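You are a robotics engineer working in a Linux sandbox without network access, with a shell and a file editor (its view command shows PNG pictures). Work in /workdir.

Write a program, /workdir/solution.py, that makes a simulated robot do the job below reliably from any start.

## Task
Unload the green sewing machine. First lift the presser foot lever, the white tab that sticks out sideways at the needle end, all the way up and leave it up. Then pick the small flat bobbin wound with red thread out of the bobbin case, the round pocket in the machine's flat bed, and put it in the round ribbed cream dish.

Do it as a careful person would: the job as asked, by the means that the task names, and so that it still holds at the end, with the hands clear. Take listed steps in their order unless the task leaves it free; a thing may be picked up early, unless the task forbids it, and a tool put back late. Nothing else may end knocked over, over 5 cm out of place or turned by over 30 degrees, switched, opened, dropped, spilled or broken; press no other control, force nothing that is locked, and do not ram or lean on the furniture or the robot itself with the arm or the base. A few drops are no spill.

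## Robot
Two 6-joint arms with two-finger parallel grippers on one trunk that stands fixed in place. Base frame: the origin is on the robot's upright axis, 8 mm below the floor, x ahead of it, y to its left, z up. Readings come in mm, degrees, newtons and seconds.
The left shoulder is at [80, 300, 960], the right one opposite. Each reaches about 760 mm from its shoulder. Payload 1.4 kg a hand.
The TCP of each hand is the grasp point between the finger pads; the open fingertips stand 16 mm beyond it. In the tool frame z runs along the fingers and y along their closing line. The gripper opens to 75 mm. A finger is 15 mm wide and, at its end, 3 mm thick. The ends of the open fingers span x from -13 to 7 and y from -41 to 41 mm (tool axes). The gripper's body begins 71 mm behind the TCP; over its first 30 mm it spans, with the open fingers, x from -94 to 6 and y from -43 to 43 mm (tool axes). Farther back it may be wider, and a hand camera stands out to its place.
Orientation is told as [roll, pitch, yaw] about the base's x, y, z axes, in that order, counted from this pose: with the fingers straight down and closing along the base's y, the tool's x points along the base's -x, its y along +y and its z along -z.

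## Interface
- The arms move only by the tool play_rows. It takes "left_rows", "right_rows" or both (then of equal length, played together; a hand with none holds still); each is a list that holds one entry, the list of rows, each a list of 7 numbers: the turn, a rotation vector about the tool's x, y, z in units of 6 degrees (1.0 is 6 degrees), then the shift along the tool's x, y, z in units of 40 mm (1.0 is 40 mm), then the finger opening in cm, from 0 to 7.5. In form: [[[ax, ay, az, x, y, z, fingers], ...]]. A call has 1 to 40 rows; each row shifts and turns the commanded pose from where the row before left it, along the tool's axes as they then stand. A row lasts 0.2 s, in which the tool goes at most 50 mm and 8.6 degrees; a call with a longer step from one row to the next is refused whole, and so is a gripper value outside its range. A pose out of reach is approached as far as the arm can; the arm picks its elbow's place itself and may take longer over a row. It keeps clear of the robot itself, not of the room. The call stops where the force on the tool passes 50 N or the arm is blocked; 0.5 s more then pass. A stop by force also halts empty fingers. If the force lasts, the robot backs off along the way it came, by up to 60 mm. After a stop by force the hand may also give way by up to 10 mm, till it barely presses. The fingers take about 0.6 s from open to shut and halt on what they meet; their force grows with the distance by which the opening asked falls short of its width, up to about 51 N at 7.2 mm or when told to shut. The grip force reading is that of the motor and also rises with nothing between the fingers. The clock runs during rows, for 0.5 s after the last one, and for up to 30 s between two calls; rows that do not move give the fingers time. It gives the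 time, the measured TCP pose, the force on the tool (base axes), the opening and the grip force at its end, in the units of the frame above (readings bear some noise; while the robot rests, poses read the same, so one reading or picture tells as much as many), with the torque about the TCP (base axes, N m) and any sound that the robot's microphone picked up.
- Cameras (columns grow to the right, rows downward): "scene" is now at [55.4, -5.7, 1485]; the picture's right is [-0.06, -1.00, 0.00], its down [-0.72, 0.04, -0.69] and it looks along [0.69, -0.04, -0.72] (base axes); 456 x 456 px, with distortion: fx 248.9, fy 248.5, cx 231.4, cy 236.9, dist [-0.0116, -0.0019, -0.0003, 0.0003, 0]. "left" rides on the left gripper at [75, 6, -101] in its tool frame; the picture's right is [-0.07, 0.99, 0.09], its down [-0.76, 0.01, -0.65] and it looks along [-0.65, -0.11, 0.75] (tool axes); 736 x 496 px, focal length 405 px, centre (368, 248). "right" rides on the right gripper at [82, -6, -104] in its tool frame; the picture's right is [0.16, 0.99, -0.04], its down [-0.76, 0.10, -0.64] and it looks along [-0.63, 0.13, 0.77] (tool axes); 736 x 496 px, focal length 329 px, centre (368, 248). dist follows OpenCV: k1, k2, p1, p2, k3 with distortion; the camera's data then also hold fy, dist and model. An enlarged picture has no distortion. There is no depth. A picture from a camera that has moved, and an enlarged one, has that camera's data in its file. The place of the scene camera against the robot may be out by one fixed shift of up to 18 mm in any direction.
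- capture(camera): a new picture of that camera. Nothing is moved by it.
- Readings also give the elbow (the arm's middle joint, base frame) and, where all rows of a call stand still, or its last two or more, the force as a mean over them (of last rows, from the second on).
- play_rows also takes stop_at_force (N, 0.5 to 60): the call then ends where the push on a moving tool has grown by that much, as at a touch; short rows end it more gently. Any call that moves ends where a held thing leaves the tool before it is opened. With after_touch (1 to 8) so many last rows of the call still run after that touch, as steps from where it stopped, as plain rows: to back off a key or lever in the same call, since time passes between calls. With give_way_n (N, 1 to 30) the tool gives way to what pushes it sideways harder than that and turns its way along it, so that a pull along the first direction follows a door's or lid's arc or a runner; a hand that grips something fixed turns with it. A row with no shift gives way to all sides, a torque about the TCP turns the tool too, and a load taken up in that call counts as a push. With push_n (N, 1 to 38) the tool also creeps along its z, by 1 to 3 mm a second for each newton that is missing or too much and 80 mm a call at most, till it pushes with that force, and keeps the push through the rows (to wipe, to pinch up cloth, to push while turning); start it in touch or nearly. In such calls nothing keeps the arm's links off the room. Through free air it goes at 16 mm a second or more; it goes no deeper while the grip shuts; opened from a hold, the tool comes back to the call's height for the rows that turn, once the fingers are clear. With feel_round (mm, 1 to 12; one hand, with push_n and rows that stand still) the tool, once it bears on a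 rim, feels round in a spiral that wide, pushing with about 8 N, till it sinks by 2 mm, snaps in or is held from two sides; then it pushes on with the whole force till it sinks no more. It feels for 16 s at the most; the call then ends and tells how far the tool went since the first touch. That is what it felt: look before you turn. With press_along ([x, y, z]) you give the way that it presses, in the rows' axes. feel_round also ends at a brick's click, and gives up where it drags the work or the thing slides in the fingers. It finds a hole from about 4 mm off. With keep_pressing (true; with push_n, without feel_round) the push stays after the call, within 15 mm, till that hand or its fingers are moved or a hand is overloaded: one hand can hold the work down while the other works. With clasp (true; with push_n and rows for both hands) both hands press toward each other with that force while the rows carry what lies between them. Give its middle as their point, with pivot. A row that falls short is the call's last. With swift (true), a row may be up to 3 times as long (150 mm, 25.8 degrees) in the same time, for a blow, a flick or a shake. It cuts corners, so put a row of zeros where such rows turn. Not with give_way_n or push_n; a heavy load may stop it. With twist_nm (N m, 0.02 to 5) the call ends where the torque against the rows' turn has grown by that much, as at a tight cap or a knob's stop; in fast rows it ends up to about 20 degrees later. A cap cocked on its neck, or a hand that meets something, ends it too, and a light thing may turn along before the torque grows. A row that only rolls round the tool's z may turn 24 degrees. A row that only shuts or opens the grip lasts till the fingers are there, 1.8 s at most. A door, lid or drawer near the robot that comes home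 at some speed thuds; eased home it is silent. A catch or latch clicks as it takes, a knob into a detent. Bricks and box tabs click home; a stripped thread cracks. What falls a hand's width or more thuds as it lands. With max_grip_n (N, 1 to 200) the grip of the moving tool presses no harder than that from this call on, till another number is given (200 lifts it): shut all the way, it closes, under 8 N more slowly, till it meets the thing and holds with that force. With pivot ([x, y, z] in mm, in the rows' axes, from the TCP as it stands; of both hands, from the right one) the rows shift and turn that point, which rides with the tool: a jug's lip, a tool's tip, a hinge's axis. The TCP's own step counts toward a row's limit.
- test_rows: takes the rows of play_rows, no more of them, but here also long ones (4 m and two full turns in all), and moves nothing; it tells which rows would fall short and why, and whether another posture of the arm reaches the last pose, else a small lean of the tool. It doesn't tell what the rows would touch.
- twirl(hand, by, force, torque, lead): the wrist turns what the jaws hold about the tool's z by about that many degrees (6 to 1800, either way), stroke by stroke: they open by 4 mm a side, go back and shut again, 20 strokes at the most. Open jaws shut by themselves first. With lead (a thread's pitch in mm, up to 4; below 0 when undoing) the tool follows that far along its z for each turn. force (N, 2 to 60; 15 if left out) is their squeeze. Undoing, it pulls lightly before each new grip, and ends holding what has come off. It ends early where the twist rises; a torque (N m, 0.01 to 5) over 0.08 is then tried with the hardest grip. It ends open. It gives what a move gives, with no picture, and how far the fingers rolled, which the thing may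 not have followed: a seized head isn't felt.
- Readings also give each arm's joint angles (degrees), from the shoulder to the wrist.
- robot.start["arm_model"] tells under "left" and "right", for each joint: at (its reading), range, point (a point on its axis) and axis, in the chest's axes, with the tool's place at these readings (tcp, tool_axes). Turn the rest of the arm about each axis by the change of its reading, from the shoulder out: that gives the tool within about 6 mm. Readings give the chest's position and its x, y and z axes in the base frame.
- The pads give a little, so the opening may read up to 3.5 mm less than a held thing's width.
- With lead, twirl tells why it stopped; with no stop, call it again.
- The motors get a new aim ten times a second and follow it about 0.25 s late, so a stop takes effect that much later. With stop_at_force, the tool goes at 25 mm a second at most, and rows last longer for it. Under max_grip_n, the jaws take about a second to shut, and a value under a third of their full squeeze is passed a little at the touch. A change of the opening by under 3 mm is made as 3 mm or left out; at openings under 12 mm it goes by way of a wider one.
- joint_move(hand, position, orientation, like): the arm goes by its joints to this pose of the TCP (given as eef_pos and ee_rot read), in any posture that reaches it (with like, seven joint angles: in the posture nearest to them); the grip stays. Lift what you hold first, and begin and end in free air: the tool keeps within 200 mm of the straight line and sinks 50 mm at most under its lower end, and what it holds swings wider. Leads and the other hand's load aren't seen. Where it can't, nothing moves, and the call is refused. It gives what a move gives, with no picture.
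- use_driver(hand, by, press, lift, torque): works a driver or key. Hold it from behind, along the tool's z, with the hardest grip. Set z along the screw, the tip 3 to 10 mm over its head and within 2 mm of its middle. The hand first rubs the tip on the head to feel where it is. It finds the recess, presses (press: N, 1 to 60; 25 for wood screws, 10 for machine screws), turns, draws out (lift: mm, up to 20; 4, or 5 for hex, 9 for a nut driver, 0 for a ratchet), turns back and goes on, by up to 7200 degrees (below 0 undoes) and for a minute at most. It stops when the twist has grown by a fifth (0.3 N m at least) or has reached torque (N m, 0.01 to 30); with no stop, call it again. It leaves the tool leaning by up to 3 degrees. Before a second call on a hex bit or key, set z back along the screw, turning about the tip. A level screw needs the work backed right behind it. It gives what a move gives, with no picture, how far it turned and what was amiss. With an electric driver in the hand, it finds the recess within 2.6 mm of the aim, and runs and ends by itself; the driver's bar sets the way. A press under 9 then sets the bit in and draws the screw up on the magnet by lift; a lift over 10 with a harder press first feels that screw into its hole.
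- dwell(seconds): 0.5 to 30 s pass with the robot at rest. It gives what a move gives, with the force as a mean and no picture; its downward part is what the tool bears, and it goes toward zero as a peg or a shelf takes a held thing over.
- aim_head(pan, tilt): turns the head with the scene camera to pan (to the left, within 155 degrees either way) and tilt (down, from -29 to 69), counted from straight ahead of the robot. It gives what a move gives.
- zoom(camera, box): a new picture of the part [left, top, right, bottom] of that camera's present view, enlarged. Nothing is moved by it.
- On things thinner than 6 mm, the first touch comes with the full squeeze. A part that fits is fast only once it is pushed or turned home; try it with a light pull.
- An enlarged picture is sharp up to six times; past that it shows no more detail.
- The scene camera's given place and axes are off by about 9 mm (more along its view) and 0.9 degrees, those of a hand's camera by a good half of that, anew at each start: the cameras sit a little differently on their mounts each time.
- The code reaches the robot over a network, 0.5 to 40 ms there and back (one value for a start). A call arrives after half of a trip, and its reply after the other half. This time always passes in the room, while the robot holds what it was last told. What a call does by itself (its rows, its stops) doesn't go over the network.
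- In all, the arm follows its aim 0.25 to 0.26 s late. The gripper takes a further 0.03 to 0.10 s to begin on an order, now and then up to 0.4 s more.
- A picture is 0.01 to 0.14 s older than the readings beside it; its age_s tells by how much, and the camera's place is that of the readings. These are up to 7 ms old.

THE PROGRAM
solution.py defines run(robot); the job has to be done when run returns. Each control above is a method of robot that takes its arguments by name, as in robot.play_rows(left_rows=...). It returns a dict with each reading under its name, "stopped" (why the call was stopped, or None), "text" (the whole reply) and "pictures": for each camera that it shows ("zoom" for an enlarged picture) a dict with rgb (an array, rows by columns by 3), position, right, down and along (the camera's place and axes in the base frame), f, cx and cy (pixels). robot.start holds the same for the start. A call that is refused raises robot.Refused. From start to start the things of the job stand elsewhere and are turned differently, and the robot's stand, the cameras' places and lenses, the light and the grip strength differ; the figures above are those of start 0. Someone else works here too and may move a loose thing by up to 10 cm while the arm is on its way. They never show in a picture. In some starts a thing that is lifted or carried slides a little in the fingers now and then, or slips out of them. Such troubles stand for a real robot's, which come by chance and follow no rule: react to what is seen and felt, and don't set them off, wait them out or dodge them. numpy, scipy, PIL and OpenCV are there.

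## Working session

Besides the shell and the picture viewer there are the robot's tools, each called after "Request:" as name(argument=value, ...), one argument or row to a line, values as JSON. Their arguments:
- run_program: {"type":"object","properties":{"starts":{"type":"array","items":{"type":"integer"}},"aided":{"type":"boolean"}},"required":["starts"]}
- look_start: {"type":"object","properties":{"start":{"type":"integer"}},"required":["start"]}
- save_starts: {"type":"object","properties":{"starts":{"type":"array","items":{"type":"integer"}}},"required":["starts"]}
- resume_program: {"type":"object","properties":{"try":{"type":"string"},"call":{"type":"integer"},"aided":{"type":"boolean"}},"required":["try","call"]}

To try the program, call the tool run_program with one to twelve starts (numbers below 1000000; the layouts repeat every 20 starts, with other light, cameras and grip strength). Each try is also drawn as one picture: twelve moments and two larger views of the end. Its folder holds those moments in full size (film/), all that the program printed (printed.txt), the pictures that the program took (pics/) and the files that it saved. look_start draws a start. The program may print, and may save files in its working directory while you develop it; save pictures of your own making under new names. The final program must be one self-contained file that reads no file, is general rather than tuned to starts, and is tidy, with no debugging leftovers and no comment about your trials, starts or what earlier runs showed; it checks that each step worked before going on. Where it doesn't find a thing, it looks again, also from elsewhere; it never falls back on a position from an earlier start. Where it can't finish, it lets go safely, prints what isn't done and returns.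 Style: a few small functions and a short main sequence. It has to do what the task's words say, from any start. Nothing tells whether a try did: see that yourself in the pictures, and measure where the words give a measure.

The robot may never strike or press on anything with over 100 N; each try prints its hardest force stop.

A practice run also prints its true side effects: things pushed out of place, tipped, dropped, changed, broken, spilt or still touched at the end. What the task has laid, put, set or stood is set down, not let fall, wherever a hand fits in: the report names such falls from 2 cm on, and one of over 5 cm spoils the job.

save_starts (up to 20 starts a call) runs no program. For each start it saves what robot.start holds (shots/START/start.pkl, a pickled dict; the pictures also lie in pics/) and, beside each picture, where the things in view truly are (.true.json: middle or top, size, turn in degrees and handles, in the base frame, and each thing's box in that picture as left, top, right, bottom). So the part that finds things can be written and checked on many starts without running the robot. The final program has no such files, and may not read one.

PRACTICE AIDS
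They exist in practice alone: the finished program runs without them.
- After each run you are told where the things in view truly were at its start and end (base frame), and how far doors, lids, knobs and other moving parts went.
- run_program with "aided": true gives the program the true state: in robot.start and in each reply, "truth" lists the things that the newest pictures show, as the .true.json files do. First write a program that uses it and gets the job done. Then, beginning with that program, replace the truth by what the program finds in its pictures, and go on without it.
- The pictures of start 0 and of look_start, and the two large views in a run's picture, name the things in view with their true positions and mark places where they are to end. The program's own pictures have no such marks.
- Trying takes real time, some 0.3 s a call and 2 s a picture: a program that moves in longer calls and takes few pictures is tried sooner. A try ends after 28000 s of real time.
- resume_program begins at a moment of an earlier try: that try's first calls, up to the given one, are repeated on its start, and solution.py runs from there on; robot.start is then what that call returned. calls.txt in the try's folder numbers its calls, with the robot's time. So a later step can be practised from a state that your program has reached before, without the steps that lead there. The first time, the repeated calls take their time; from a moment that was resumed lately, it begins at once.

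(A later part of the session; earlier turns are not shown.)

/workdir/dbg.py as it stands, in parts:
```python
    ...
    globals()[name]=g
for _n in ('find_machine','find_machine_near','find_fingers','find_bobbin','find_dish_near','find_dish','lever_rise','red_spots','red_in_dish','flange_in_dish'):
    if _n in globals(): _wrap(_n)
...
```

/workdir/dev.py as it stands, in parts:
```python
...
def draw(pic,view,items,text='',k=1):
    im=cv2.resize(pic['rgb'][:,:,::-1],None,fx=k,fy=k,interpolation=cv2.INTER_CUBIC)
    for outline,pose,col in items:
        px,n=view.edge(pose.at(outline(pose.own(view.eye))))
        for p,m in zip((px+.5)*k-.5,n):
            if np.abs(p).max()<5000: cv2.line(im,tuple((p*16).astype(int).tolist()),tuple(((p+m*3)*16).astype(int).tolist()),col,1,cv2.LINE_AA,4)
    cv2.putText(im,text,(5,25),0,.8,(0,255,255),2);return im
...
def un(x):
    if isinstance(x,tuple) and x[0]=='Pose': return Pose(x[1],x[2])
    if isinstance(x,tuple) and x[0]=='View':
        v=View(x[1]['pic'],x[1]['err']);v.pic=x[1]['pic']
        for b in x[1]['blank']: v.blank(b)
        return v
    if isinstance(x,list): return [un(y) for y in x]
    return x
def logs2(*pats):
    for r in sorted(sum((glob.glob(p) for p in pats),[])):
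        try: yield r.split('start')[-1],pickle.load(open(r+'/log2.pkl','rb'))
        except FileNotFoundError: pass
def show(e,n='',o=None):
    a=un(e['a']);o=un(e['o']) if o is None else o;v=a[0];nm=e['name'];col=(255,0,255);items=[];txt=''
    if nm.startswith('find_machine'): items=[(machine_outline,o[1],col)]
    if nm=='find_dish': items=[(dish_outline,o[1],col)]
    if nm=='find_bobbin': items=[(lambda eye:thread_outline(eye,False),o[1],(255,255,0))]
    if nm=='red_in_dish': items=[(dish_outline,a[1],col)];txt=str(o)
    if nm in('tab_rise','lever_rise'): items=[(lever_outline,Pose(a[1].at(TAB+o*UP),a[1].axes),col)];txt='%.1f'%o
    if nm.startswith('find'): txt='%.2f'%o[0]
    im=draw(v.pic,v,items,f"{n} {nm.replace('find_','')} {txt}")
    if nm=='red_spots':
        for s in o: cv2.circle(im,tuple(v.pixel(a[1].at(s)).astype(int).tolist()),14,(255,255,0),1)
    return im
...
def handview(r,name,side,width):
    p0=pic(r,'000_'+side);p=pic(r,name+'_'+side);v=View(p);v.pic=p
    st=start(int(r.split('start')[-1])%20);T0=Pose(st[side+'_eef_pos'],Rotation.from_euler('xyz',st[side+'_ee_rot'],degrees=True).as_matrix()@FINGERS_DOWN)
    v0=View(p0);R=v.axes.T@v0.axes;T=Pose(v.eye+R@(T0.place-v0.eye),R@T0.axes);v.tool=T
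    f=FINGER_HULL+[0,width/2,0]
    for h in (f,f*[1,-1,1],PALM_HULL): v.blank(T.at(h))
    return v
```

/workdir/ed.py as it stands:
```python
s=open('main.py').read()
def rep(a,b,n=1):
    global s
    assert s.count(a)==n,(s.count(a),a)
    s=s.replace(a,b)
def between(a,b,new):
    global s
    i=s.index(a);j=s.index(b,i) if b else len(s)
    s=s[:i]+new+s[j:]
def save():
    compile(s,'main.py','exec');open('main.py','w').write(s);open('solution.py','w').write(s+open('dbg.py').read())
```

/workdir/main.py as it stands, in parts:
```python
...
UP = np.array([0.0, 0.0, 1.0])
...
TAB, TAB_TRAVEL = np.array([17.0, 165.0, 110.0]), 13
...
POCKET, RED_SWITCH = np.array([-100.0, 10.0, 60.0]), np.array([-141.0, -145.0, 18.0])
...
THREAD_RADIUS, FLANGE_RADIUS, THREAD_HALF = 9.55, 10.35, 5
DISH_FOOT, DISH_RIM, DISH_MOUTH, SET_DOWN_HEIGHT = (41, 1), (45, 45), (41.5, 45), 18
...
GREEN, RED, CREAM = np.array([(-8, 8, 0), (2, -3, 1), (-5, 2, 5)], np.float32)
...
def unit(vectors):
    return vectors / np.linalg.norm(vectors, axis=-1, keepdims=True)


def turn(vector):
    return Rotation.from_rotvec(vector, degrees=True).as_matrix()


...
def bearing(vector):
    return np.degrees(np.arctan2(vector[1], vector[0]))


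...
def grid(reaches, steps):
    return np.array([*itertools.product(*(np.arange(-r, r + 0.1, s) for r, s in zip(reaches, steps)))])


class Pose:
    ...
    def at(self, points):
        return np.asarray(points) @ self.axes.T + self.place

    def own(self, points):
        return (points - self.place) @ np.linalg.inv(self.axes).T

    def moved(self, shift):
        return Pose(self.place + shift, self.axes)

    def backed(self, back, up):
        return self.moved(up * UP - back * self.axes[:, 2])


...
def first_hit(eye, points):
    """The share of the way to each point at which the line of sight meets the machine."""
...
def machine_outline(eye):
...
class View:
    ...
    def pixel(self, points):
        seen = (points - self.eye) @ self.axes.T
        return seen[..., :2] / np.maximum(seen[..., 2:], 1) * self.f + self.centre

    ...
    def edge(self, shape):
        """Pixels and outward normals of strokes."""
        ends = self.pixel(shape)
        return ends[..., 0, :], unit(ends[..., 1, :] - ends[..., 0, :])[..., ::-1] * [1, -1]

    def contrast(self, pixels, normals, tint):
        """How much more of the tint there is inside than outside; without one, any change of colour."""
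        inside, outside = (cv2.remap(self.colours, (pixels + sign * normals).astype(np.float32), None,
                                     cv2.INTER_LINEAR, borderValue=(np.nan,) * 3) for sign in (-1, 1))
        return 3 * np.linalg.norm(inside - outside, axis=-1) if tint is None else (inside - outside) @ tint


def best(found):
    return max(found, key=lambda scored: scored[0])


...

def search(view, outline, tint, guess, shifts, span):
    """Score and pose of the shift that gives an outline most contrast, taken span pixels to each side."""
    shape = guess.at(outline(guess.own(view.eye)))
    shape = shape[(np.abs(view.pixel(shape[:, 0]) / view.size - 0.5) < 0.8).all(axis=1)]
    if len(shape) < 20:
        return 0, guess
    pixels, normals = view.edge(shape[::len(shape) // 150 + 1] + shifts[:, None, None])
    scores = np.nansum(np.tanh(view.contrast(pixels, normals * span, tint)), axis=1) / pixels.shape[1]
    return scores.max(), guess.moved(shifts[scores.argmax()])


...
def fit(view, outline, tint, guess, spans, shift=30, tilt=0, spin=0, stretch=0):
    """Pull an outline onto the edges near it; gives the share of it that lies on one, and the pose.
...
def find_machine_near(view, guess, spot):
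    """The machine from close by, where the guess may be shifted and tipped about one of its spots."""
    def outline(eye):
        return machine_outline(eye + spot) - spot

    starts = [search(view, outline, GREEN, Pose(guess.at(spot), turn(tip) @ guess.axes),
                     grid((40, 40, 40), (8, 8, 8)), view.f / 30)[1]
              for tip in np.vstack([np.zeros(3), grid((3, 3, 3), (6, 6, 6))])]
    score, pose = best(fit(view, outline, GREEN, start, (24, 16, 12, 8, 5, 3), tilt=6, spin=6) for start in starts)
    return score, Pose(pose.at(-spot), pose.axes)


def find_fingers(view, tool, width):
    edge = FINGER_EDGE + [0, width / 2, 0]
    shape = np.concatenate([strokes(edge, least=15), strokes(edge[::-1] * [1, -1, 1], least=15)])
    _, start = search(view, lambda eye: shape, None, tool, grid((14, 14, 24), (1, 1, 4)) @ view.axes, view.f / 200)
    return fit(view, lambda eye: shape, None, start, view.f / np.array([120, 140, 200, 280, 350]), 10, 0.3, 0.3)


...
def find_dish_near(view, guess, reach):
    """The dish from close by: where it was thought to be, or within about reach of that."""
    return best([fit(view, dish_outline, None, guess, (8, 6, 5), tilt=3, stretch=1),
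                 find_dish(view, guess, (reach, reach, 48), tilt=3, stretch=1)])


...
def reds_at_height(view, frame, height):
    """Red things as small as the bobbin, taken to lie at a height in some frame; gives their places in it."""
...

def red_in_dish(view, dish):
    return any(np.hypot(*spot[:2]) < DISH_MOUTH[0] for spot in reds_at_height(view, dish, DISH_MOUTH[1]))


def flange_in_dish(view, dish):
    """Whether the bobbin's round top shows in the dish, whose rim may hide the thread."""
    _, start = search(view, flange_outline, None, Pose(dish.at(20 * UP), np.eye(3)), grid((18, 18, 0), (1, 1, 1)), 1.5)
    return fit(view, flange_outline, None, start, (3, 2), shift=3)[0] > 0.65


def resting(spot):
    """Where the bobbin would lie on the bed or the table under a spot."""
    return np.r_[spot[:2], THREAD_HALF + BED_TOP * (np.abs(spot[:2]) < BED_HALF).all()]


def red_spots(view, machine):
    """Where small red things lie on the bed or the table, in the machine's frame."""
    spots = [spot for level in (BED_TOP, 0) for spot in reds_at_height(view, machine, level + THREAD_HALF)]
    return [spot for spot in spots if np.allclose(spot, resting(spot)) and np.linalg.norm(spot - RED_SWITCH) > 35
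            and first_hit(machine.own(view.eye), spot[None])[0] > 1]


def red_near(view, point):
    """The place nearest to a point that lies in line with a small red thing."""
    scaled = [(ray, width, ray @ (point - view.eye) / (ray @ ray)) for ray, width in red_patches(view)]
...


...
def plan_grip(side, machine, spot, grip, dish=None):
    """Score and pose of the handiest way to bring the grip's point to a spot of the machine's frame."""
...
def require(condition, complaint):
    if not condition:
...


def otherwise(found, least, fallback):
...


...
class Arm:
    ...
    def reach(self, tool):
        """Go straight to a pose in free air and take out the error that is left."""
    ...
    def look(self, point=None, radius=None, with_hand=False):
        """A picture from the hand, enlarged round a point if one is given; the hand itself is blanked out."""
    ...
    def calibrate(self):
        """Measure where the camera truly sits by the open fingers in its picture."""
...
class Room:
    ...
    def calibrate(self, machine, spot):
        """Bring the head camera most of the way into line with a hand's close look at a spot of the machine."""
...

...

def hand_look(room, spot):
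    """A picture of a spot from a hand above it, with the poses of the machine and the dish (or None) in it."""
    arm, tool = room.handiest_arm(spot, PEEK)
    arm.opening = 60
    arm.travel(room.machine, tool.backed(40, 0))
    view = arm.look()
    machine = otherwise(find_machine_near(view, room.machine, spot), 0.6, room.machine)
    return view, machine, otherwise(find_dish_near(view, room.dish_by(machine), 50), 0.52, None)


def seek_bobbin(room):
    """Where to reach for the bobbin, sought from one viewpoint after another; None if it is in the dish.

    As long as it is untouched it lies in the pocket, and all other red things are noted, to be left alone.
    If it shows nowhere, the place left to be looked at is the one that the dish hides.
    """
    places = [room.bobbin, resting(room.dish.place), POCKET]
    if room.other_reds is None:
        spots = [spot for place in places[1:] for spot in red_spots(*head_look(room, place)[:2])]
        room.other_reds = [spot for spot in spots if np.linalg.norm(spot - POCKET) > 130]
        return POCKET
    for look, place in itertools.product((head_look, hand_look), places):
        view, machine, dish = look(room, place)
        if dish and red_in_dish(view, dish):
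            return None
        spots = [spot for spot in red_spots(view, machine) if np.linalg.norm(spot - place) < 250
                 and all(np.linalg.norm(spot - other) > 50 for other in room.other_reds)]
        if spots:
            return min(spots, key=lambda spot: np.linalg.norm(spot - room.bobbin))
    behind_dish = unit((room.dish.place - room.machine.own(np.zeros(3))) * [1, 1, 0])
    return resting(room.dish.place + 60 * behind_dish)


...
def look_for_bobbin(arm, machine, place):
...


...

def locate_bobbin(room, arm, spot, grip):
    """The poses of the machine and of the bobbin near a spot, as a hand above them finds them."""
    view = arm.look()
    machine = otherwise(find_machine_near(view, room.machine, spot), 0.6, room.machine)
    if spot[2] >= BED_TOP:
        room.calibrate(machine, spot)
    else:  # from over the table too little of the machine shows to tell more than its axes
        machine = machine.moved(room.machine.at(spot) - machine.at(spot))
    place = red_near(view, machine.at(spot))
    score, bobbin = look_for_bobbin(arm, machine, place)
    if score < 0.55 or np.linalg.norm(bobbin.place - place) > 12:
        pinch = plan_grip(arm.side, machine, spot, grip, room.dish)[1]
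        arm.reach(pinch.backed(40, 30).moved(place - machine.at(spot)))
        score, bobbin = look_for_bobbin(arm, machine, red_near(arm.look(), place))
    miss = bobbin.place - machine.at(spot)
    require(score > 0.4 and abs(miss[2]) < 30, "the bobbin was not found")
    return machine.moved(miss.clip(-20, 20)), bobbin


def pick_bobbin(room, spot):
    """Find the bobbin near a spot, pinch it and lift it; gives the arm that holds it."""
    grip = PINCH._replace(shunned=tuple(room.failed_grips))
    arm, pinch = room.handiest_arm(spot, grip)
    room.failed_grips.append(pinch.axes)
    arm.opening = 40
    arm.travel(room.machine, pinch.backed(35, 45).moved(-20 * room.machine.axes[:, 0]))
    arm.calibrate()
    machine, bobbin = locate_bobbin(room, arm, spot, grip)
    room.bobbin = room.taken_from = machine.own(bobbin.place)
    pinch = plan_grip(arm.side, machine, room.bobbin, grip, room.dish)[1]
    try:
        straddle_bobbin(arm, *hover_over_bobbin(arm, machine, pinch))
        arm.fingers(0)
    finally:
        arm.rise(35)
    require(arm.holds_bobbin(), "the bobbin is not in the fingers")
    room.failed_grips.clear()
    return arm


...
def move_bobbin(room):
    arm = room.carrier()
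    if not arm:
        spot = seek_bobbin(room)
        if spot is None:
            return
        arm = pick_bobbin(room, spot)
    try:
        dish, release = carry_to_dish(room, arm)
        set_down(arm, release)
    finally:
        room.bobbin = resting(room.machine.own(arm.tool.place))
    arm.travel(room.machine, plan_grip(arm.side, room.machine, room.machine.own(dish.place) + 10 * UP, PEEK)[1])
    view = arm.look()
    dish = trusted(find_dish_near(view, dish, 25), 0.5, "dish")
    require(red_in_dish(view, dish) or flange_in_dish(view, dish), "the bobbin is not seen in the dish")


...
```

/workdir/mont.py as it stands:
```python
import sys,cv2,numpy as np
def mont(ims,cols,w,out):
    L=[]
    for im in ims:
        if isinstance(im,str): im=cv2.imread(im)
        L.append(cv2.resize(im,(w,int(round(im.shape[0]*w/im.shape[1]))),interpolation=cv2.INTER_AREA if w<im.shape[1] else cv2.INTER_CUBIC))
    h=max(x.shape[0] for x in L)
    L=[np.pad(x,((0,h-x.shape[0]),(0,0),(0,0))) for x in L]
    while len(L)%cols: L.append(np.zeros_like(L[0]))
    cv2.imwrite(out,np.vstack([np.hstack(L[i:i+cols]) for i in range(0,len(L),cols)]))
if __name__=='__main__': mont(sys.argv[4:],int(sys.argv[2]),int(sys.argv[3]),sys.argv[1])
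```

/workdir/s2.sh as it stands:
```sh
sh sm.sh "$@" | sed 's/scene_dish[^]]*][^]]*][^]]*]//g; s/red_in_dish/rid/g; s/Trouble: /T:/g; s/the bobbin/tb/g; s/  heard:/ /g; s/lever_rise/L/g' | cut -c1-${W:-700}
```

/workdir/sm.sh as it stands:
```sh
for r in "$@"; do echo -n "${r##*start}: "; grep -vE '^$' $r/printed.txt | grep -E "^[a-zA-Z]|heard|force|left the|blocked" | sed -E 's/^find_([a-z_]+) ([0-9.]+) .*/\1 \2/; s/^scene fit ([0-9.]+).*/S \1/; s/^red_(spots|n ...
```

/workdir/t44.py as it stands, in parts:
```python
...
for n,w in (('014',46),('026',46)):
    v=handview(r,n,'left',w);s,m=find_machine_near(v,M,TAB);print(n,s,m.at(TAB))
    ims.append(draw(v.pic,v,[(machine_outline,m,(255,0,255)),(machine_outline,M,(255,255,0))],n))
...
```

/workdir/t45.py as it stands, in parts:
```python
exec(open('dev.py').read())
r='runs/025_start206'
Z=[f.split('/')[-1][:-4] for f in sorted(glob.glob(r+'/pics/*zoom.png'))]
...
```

View /workdir/v/a.png

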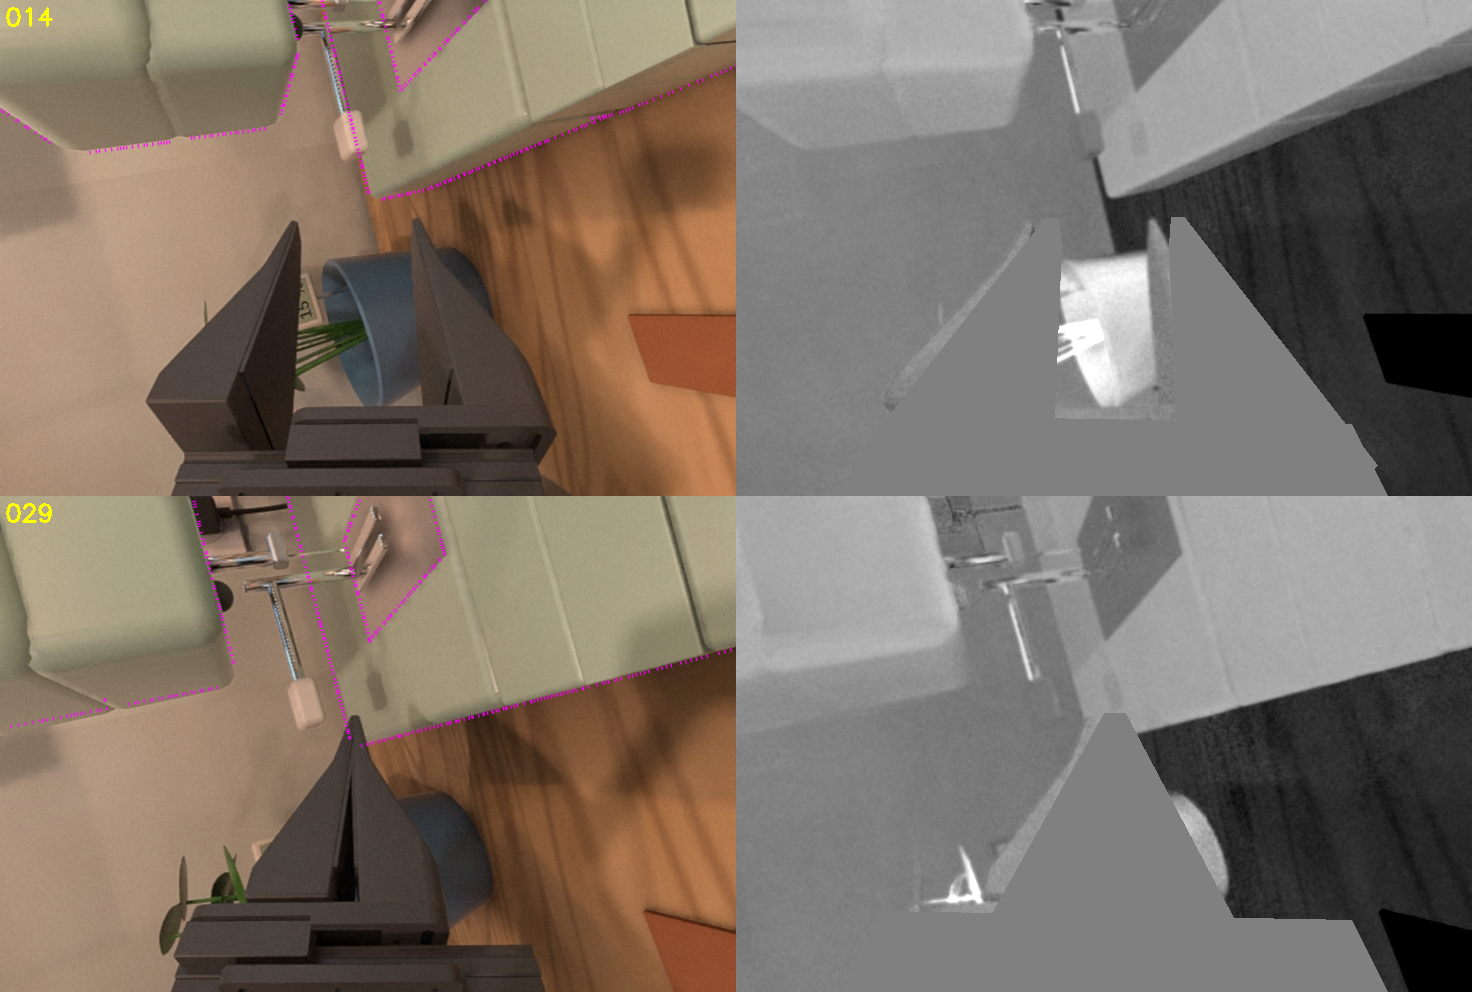

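```bash
cd /workdir && cat > t46.py <<'E'
import os;os.environ['OMP_NUM_THREADS']='1'
exec(open('dev.py').read())
cv2.setNumThreads(1)
from multiprocessing import Pool
C=[]
for s,L in logs2('runs/01[39]_*','runs/02[04]_*'):
    E=[e for e in L if e['name']=='find_machine_near']
    for e in [x for x in E if np.allclose(x['a'][2],TAB)][:2]+[x for x in E if np.allclose(x['a'][2],POCKET)][:1]: C.append((s,e))
def search2(view, outline, tint, guess, shifts, span):
    shape = guess.at(outline(guess.own(view.eye)))
    shape = shape[(np.abs(view.pixel(shape[:, 0]) / view.size - 0.5) < 0.8).all(axis=1)]
    if len(shape) < 20: return 0, guess
    pixels, normals = view.edge(shape[::len(shape) // 150 + 1] + shifts[:, None, None])
    c=np.tanh(view.contrast(pixels, normals * span, tint));n=np.isfinite(c).sum(1)
    scores = np.nansum(c, axis=1) / np.maximum(n,np.median(n)*.8+1)
    return scores.max(), guess.moved(shifts[scores.argmax()])
TIPS=np.vstack([np.zeros(3), grid((3, 3, 3), (6, 6, 6))])
def var(k,view,guess,spot):
    ol=lambda eye: machine_outline(eye+spot)-spot
    F=lambda st: fit(view, ol, GREEN, st, (24, 16, 12, 8, 5, 3), tilt=6, spin=6)
    if k in 'AB': S=[(search if k=='A' else search2)(view, ol, GREEN, Pose(guess.at(spot), turn(t) @ guess.axes),grid((40, 40, 40), (8, 8, 8)), view.f / 30)[1] for t in TIPS]
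    else:
        ray=unit(guess.at(spot)-view.eye)
        S=[search(view, ol, GREEN, Pose(guess.at(spot)+d*ray, turn(t) @ guess.axes),grid((54, 54, 0), (6, 6, 1))@view.axes, view.f / 30)[1] for t in TIPS for d in (-25,0,25)]
    r=best(F(s) for s in S);r2=best([r,F(r[1])])
    return [(x[0],x[1].place) for x in (r,r2)]
def job(i):
    rng=np.random.default_rng(i)
    if i<len(C):
        s,e=C[i];v,g,spot=un(e['a']);sc,M=un(e['o'])
    else:
        s='206';n,w=(('014',46),('026',46),('029',0),('040',14))[i%4];v=handview('runs/025_start206',n,'left',w);spot=TAB;sc=0
        g=Pose([0,0,0],turn(85.7*UP));M=g.moved([542,483,904]-g.at(TAB))
    g=Pose([0,0,0],turn(bearing(g.axes[:,0])*UP));g=g.moved(M.at(spot)-g.at(spot)+rng.normal(0,15,3))
    R=sum((var(k,v,g,spot) for k in 'ABC'),[]);b=best(R+[(sc,M.at(spot))])
    return s,'tab' if spot[2]>100 else 'pocket',b[0],[(x[0],np.linalg.norm(x[1]-b[1])) for x in R]
t=time.time();O=Pool(2).map(job,range(len(C)+12));print(time.time()-t)
for kind in ('tab','pocket'):
    A=np.array([o[3] for o in O if o[1]==kind]);print(kind,len(A),'off>4:',(A[:,:,1]>4).sum(0),'off>4 & accepted',((A[:,:,1]>4)&(A[:,:,0]>.55)).sum(0),'off>8 acc',((A[:,:,1]>8)&(A[:,:,0]>.55)).sum(0))
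for o in O:
    if max(x[1] for x in o[3])>4: print(o[0],o[1],'%.2f'%o[2],' '.join('%.2f/%.0f'%x for x in o[3]))
E
python t46.py
```

```text
198.79136443138123
tab 78 off>4: [11  7  3  1  0  0] off>4 & accepted [6 4 3 1 0 0] off>8 acc [3 4 2 1 0 0]
pocket 33 off>4: [2 2 2 1 2 2] off>4 & accepted [2 2 2 1 2 2] off>8 acc [2 2 1 1 2 2]
67 tab 0.88 0.77/6 0.83/0 0.84/0 0.84/0 0.88/0 0.88/0
132 tab 0.71 0.55/34 0.55/27 0.71/0 0.71/0 0.69/1 0.69/1
136 pocket 0.76 0.72/2 0.74/1 0.76/20 0.76/20 0.76/0 0.76/0
142 tab 0.87 0.78/12 0.79/12 0.85/2 0.85/2 0.87/0 0.87/0
142 pocket 0.97 0.76/43 0.76/43 0.97/0 0.97/0 0.76/43 0.76/43
132 tab 0.71 0.55/23 0.56/22 0.71/0 0.71/0 0.70/0 0.70/0
142 tab 0.86 0.79/10 0.79/10 0.80/9 0.80/9 0.86/0 0.86/0
142 pocket 0.82 0.79/19 0.79/19 0.80/6 0.82/0 0.79/34 0.80/41
206 tab 0.75 0.50/34 0.54/18 0.72/0 0.75/0 0.74/2 0.74/2
206 tab 0.75 0.70/4 0.75/0 0.65/9 0.74/0 0.74/0 0.75/0
206 tab 0.75 0.46/29 0.50/15 0.70/3 0.72/0 0.75/0 0.75/0
206 tab 0.73 0.64/9 0.73/0 0.68/4 0.72/0 0.72/0 0.72/0
206 tab 0.73 0.64/7 0.71/0 0.73/0 0.73/0 0.73/0 0.73/0
206 tab 0.72 0.46/19 0.46/19 0.68/6 0.72/0 0.72/0 0.72/0
```

```bash
cd /workdir && python - <<'E'
s=open('t46.py').read()
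s=s.replace("S=[search(view, ol, GREEN, Pose(guess.at(spot)+d*ray","S=[(search if k=='C' else search2)(view, ol, GREEN, Pose(guess.at(spot)+d*ray").replace("for k in 'ABC'","for k in 'BCD'").replace("default_rng(i)","default_rng(i+1000)").replace("'runs/01[39]_*','runs/02[04]_*'","'runs/01[3459]_*','runs/02[04]_*'")
open('t46.py','w').write(s)
E
python t46.py
```

```text
376.00495433807373
tab 110 off>4: [6 4 0 0 0 0] off>4 & accepted [6 4 0 0 0 0] off>8 acc [3 3 0 0 0 0]
pocket 49 off>4: [0 0 2 2 1 1] off>4 & accepted [0 0 2 2 1 1] off>8 acc [0 0 1 1 0 0]
55 tab 0.79 0.71/6 0.71/6 0.79/0 0.79/0 0.79/0 0.79/0
136 pocket 0.79 0.79/0 0.79/0 0.78/7 0.78/7 0.78/6 0.78/6
142 tab 0.86 0.79/10 0.79/10 0.86/1 0.86/1 0.86/1 0.86/1
142 tab 0.86 0.81/9 0.81/9 0.86/0 0.86/0 0.86/0 0.86/0
142 pocket 0.97 0.94/2 0.95/2 0.82/17 0.82/17 0.97/0 0.97/0
206 tab 0.75 0.69/4 0.72/0 0.73/0 0.73/0 0.74/0 0.75/0
206 tab 0.73 0.67/6 0.73/0 0.72/0 0.72/0 0.72/0 0.72/0
206 tab 0.76 0.58/16 0.66/14 0.74/0 0.74/0 0.76/0 0.76/0
```

```bash
cd /workdir && python - <<'E'
exec(open('ed.py').read())
rep('''    def backed(self, back, up):
''','''    def pinned(self, spot, place):
        """Shifted so that one of its own spots lies at a place."""
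        return self.moved(place - self.at(spot))

    def backed(self, back, up):
''')
rep('''def search(view, outline, tint, guess, shifts, span):
''','''def search(view, outline, tint, guess, shifts, span, share_in_sight=1):
''')
rep('''    scores = np.nansum(np.tanh(view.contrast(pixels, normals * span, tint)), axis=1) / pixels.shape[1]
''','''    found = np.tanh(view.contrast(pixels, normals * span, tint))
    scores = np.nansum(found, axis=1) / np.isfinite(found).sum(axis=1).clip(share_in_sight * found.shape[1])
''')
between('''    starts = [search(view, outline, GREEN, Pose(guess.at(spot)''','def find_fingers','''    place, shifts = guess.at(spot), grid((54, 54, 0), (6, 6, 1)) @ view.axes
    rough = [Pose(place + depth * unit(place - view.eye), turn(tip) @ guess.axes)
             for tip in [np.zeros(3), *grid((3, 3, 3), (6, 6, 6))] for depth in (-25, 0, 25)]
    starts = [search(view, outline, GREEN, pose, shifts, view.f / 30, share_in_sight=0.4)[1] for pose in rough]
    score, pose = best(fit(view, outline, GREEN, start, (24, 16, 12, 8, 5, 3), tilt=6, spin=6) for start in starts)
    return score, pose.pinned(spot, pose.place)


''')
between('def red_in_dish','def resting','''def bobbin_in_dish(view, dish):
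    """Whether the dish shows the red thread or, from close by, the bobbin's round top."""
    if any(np.hypot(*spot[:2]) < DISH_MOUTH[0] for spot in reds_at_height(view, dish, DISH_MOUTH[1])):
        return True
    _, start = search(view, flange_outline, None, Pose(dish.at(18 * UP), np.eye(3)), grid((32, 32, 0), (1, 1, 1)), 1.5)
    return np.linalg.norm(dish.place - view.eye) < 400 and fit(view, flange_outline, None, start, (3, 2), 5)[0] > 0.65


''')
rep('''    spots = [spot for level in (BED_TOP, 0) for spot in reds_at_height(view, machine, level + THREAD_HALF)]
    return [spot for spot in spots if np.allclose(spot, resting(spot)) and np.linalg.norm(spot - RED_SWITCH) > 35
            and first_hit(machine.own(view.eye), spot[None])[0] > 1]
''','''    eye = machine.own(view.eye)
    spots = [spot + 0.8 * THREAD_RADIUS * unit((spot - eye) * [1, 1, 0])
             for level in (BED_TOP, 0) for spot in reds_at_height(view, machine, level + THREAD_HALF)]
    return [spot for spot in spots if np.allclose(spot, resting(spot)) and np.linalg.norm(spot - RED_SWITCH) > 40
            and first_hit(eye, spot[None])[0] > 1]
''')
rep('if dish and red_in_dish(view, dish):','if dish and bobbin_in_dish(view, dish):')
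rep('require(red_in_dish(view, dish) or flange_in_dish(view, dish),','require(bobbin_in_dish(view, dish),')
rep('''def hand_look(room, spot):''','''def machine_in(room, view, spot):
    """The machine in a hand's picture of a spot; beside the bed, too little shows to tell more than its axes."""
    machine = otherwise(find_machine_near(view, room.machine, spot), 0.6, room.machine)
    return machine if spot[2] >= BED_TOP else machine.pinned(spot, room.machine.at(spot))


def hand_look(room, spot):''')
rep('''    view = arm.look()
    machine = otherwise(find_machine_near(view, room.machine, spot), 0.6, room.machine)
    return view,''','''    view = arm.look()
    machine = machine_in(room, view, spot)
    return view,''')
between('def locate_bobbin','def pick_bobbin','''def locate_bobbin(room, arm, spot, grip):
    """The machine's pose that puts the bobbin's spot where the hand sees the bobbin."""
    view = arm.look()
    machine = machine_in(room, view, spot)
    place = red_near(view, machine.at(spot))
    machine = machine.pinned(spot, place)
    score, bobbin = look_for_bobbin(arm, machine, place)
    if score < 0.55 or np.linalg.norm(bobbin.place - place) > 12:
        arm.reach(plan_grip(arm.side, machine, spot, grip, room.dish)[1].backed(40, 30))
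        score, bobbin = look_for_bobbin(arm, machine, red_near(arm.look(), place))
    require(score > 0.4 and abs(bobbin.place[2] - place[2]) < 30, "the bobbin was not found")
    return machine.pinned(spot, bobbin.place)


''')
rep('''    machine, bobbin = locate_bobbin(room, arm, spot, grip)
    room.bobbin = room.taken_from = machine.own(bobbin.place)
    pinch = plan_grip(arm.side, machine, room.bobbin, grip, room.dish)[1]
''','''    machine = locate_bobbin(room, arm, spot, grip)
    room.calibrate(machine, spot)
    room.bobbin = room.taken_from = spot
    pinch = plan_grip(arm.side, machine, spot, grip, room.dish)[1]
''')
save()
s=open('t46.py').read()
s=s.replace("    if k in 'AB':","    if k=='E':\n        sc,m=find_machine_near(view,guess,spot);return [(sc,m.at(spot))]\n    if k in 'AB':").replace("for k in 'BCD'","for k in 'E'").replace("i+1000","i+2000").replace("normal(0,15,3)","normal(0,18,3)")
open('t46.py','w').write(s)
E
sed -i "s/'red_in_dish','flange_in_dish'/'bobbin_in_dish'/" dbg.py; sed -i 's/red_in_dish/bobbin_in_dish/' s2.sh sm.sh
python t46.py
cat > t47.py <<'E'
exec(open('dev.py').read())
# flange score on full and empty dishes from close by
def fl(view,dish):
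    _, start = search(view, flange_outline, None, Pose(dish.at(18 * UP), np.eye(3)), grid((32, 32, 0), (1, 1, 1)), 1.5)
    return fit(view, flange_outline, None, start, (3, 2), 5)
P=[];N=[];C=[]
for s,L in logs2('runs/01[34589]_*','runs/02[0234]_*'):
    for i,e in enumerate(L):
        if e['name']=='red_in_dish':
            v,d=un(e['a'])
            if np.linalg.norm(d.place-v.eye)<400:
                pos=e['o'] or (i+1<len(L) and L[i+1]['name']=='flange_in_dish' and L[i+1]['o'])
                (P if pos else N).append((round(float(fl(v,d)[0]),2),s,bool(e['o'])))
        if e['name']=='find_dish_near' and e['a'][2]==125:
            v=un(e['a'])[0];C.append((round(float(fl(v,un(e['o'])[1])[0]),2),s))
print('pos',sorted(P)[:12],len(P),[p for p in P if not p[2]]);print('neg',sorted(N)[-14:],len(N));print('carry',sorted(C)[-10:],len(C))
for n in ('079','095','097'):
    v=handview('runs/025_start207',n,'right',30);sc,d=find_dish_near(v,Pose([555,-188,778],np.eye(3)),50);print(sc,fl(v,d)[0],bobbin_in_dish(v,d))
E
python t47.py
```

```text
146.2673532962799
tab 110 off>4: [1] off>4 & accepted [1] off>8 acc [1]
pocket 49 off>4: [0] off>4 & accepted [0] off>8 acc [0]
103 tab 0.82 0.58/21
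pos [(0.5, '60', True), (0.58, '127', True), (0.58, '77', True), (0.61, '107', True), (0.65, '142', True), (0.81, '100', True), (0.82, '130', True), (0.83, '125', True), (0.85, '103', True), (0.85, '130', True), (0.86, '129', True), (0.88, '110', True)] 49 []
neg [(0.81, '52', False), (0.81, '52', False), (0.82, '52', False), (0.82, '52', False), (0.82, '52', False), (0.83, '52', False), (0.83, '52', False), (0.83, '52', False), (0.85, '52', False), (0.85, '52', False), (0.86, '52', False), (0.88, '52', False), (0.88, '52', False), (1.0, '136', False)] 49
carry [(0.5, '173'), (0.51, '112'), (0.51, '142'), (0.53, '127'), (0.53, '129'), (0.53, '130'), (0.53, '142'), (0.53, '178'), (0.54, '173'), (0.61, '117')] 24
0.6771653543307087 0.9027777777777778 True
0.5546875 0.9583333333333334 True
0.5801526717557252 0.7083333333333334 True
```

```bash
cd /workdir && cat > t48.py <<'E'
exec(open('dev.py').read())
def fl(view,dish):
    _, start = search(view, flange_outline, None, Pose(dish.at(18 * UP), np.eye(3)), grid((32, 32, 0), (1, 1, 1)), 1.5)
    return fit(view, flange_outline, None, start, (3, 2), 5)
N={}
for r in sorted(glob.glob('runs/01[34589]_*')+glob.glob('runs/02[0234]_*')):
  for s,L in logs2(r):
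    for i,e in enumerate(L):
        if e['name']=='red_in_dish' and not e['o']:
            v,d=un(e['a'])
            if np.linalg.norm(d.place-v.eye)<400:
                sc,p=fl(v,d);N.setdefault(r[5:],[]).append((sc,v,p))
ims=[]
for k,x in N.items():
    print(k,np.round([y[0]*100 for y in x]));sc,v,p=best(x);ims.append(draw(v.pic,v,[(flange_outline,p,(255,0,255))],f'{k} {sc:.2f}'))
mont(ims,4,440,'v/a.png')
E
python t48.py
```

```text
013_start52 [81. 83. 82. 43. 88. 76. 21. 85. 88. 42. 82. 78. 44. 83. 86. 36. 81. 83. 38. 82. 85. 40.]
014_start48 [46.]
014_start55 [50.]
015_start107 [56. 65. 49. 53. 49. 61. 65. 54. 50. 58. 49. 72.]
018_start121 [58.]
019_start136 [100.]
020_start153 [81.]
022_start112 [58. 56. 64.]
024_start132 [60. 49. 62. 58. 50. 58. 50.]
```

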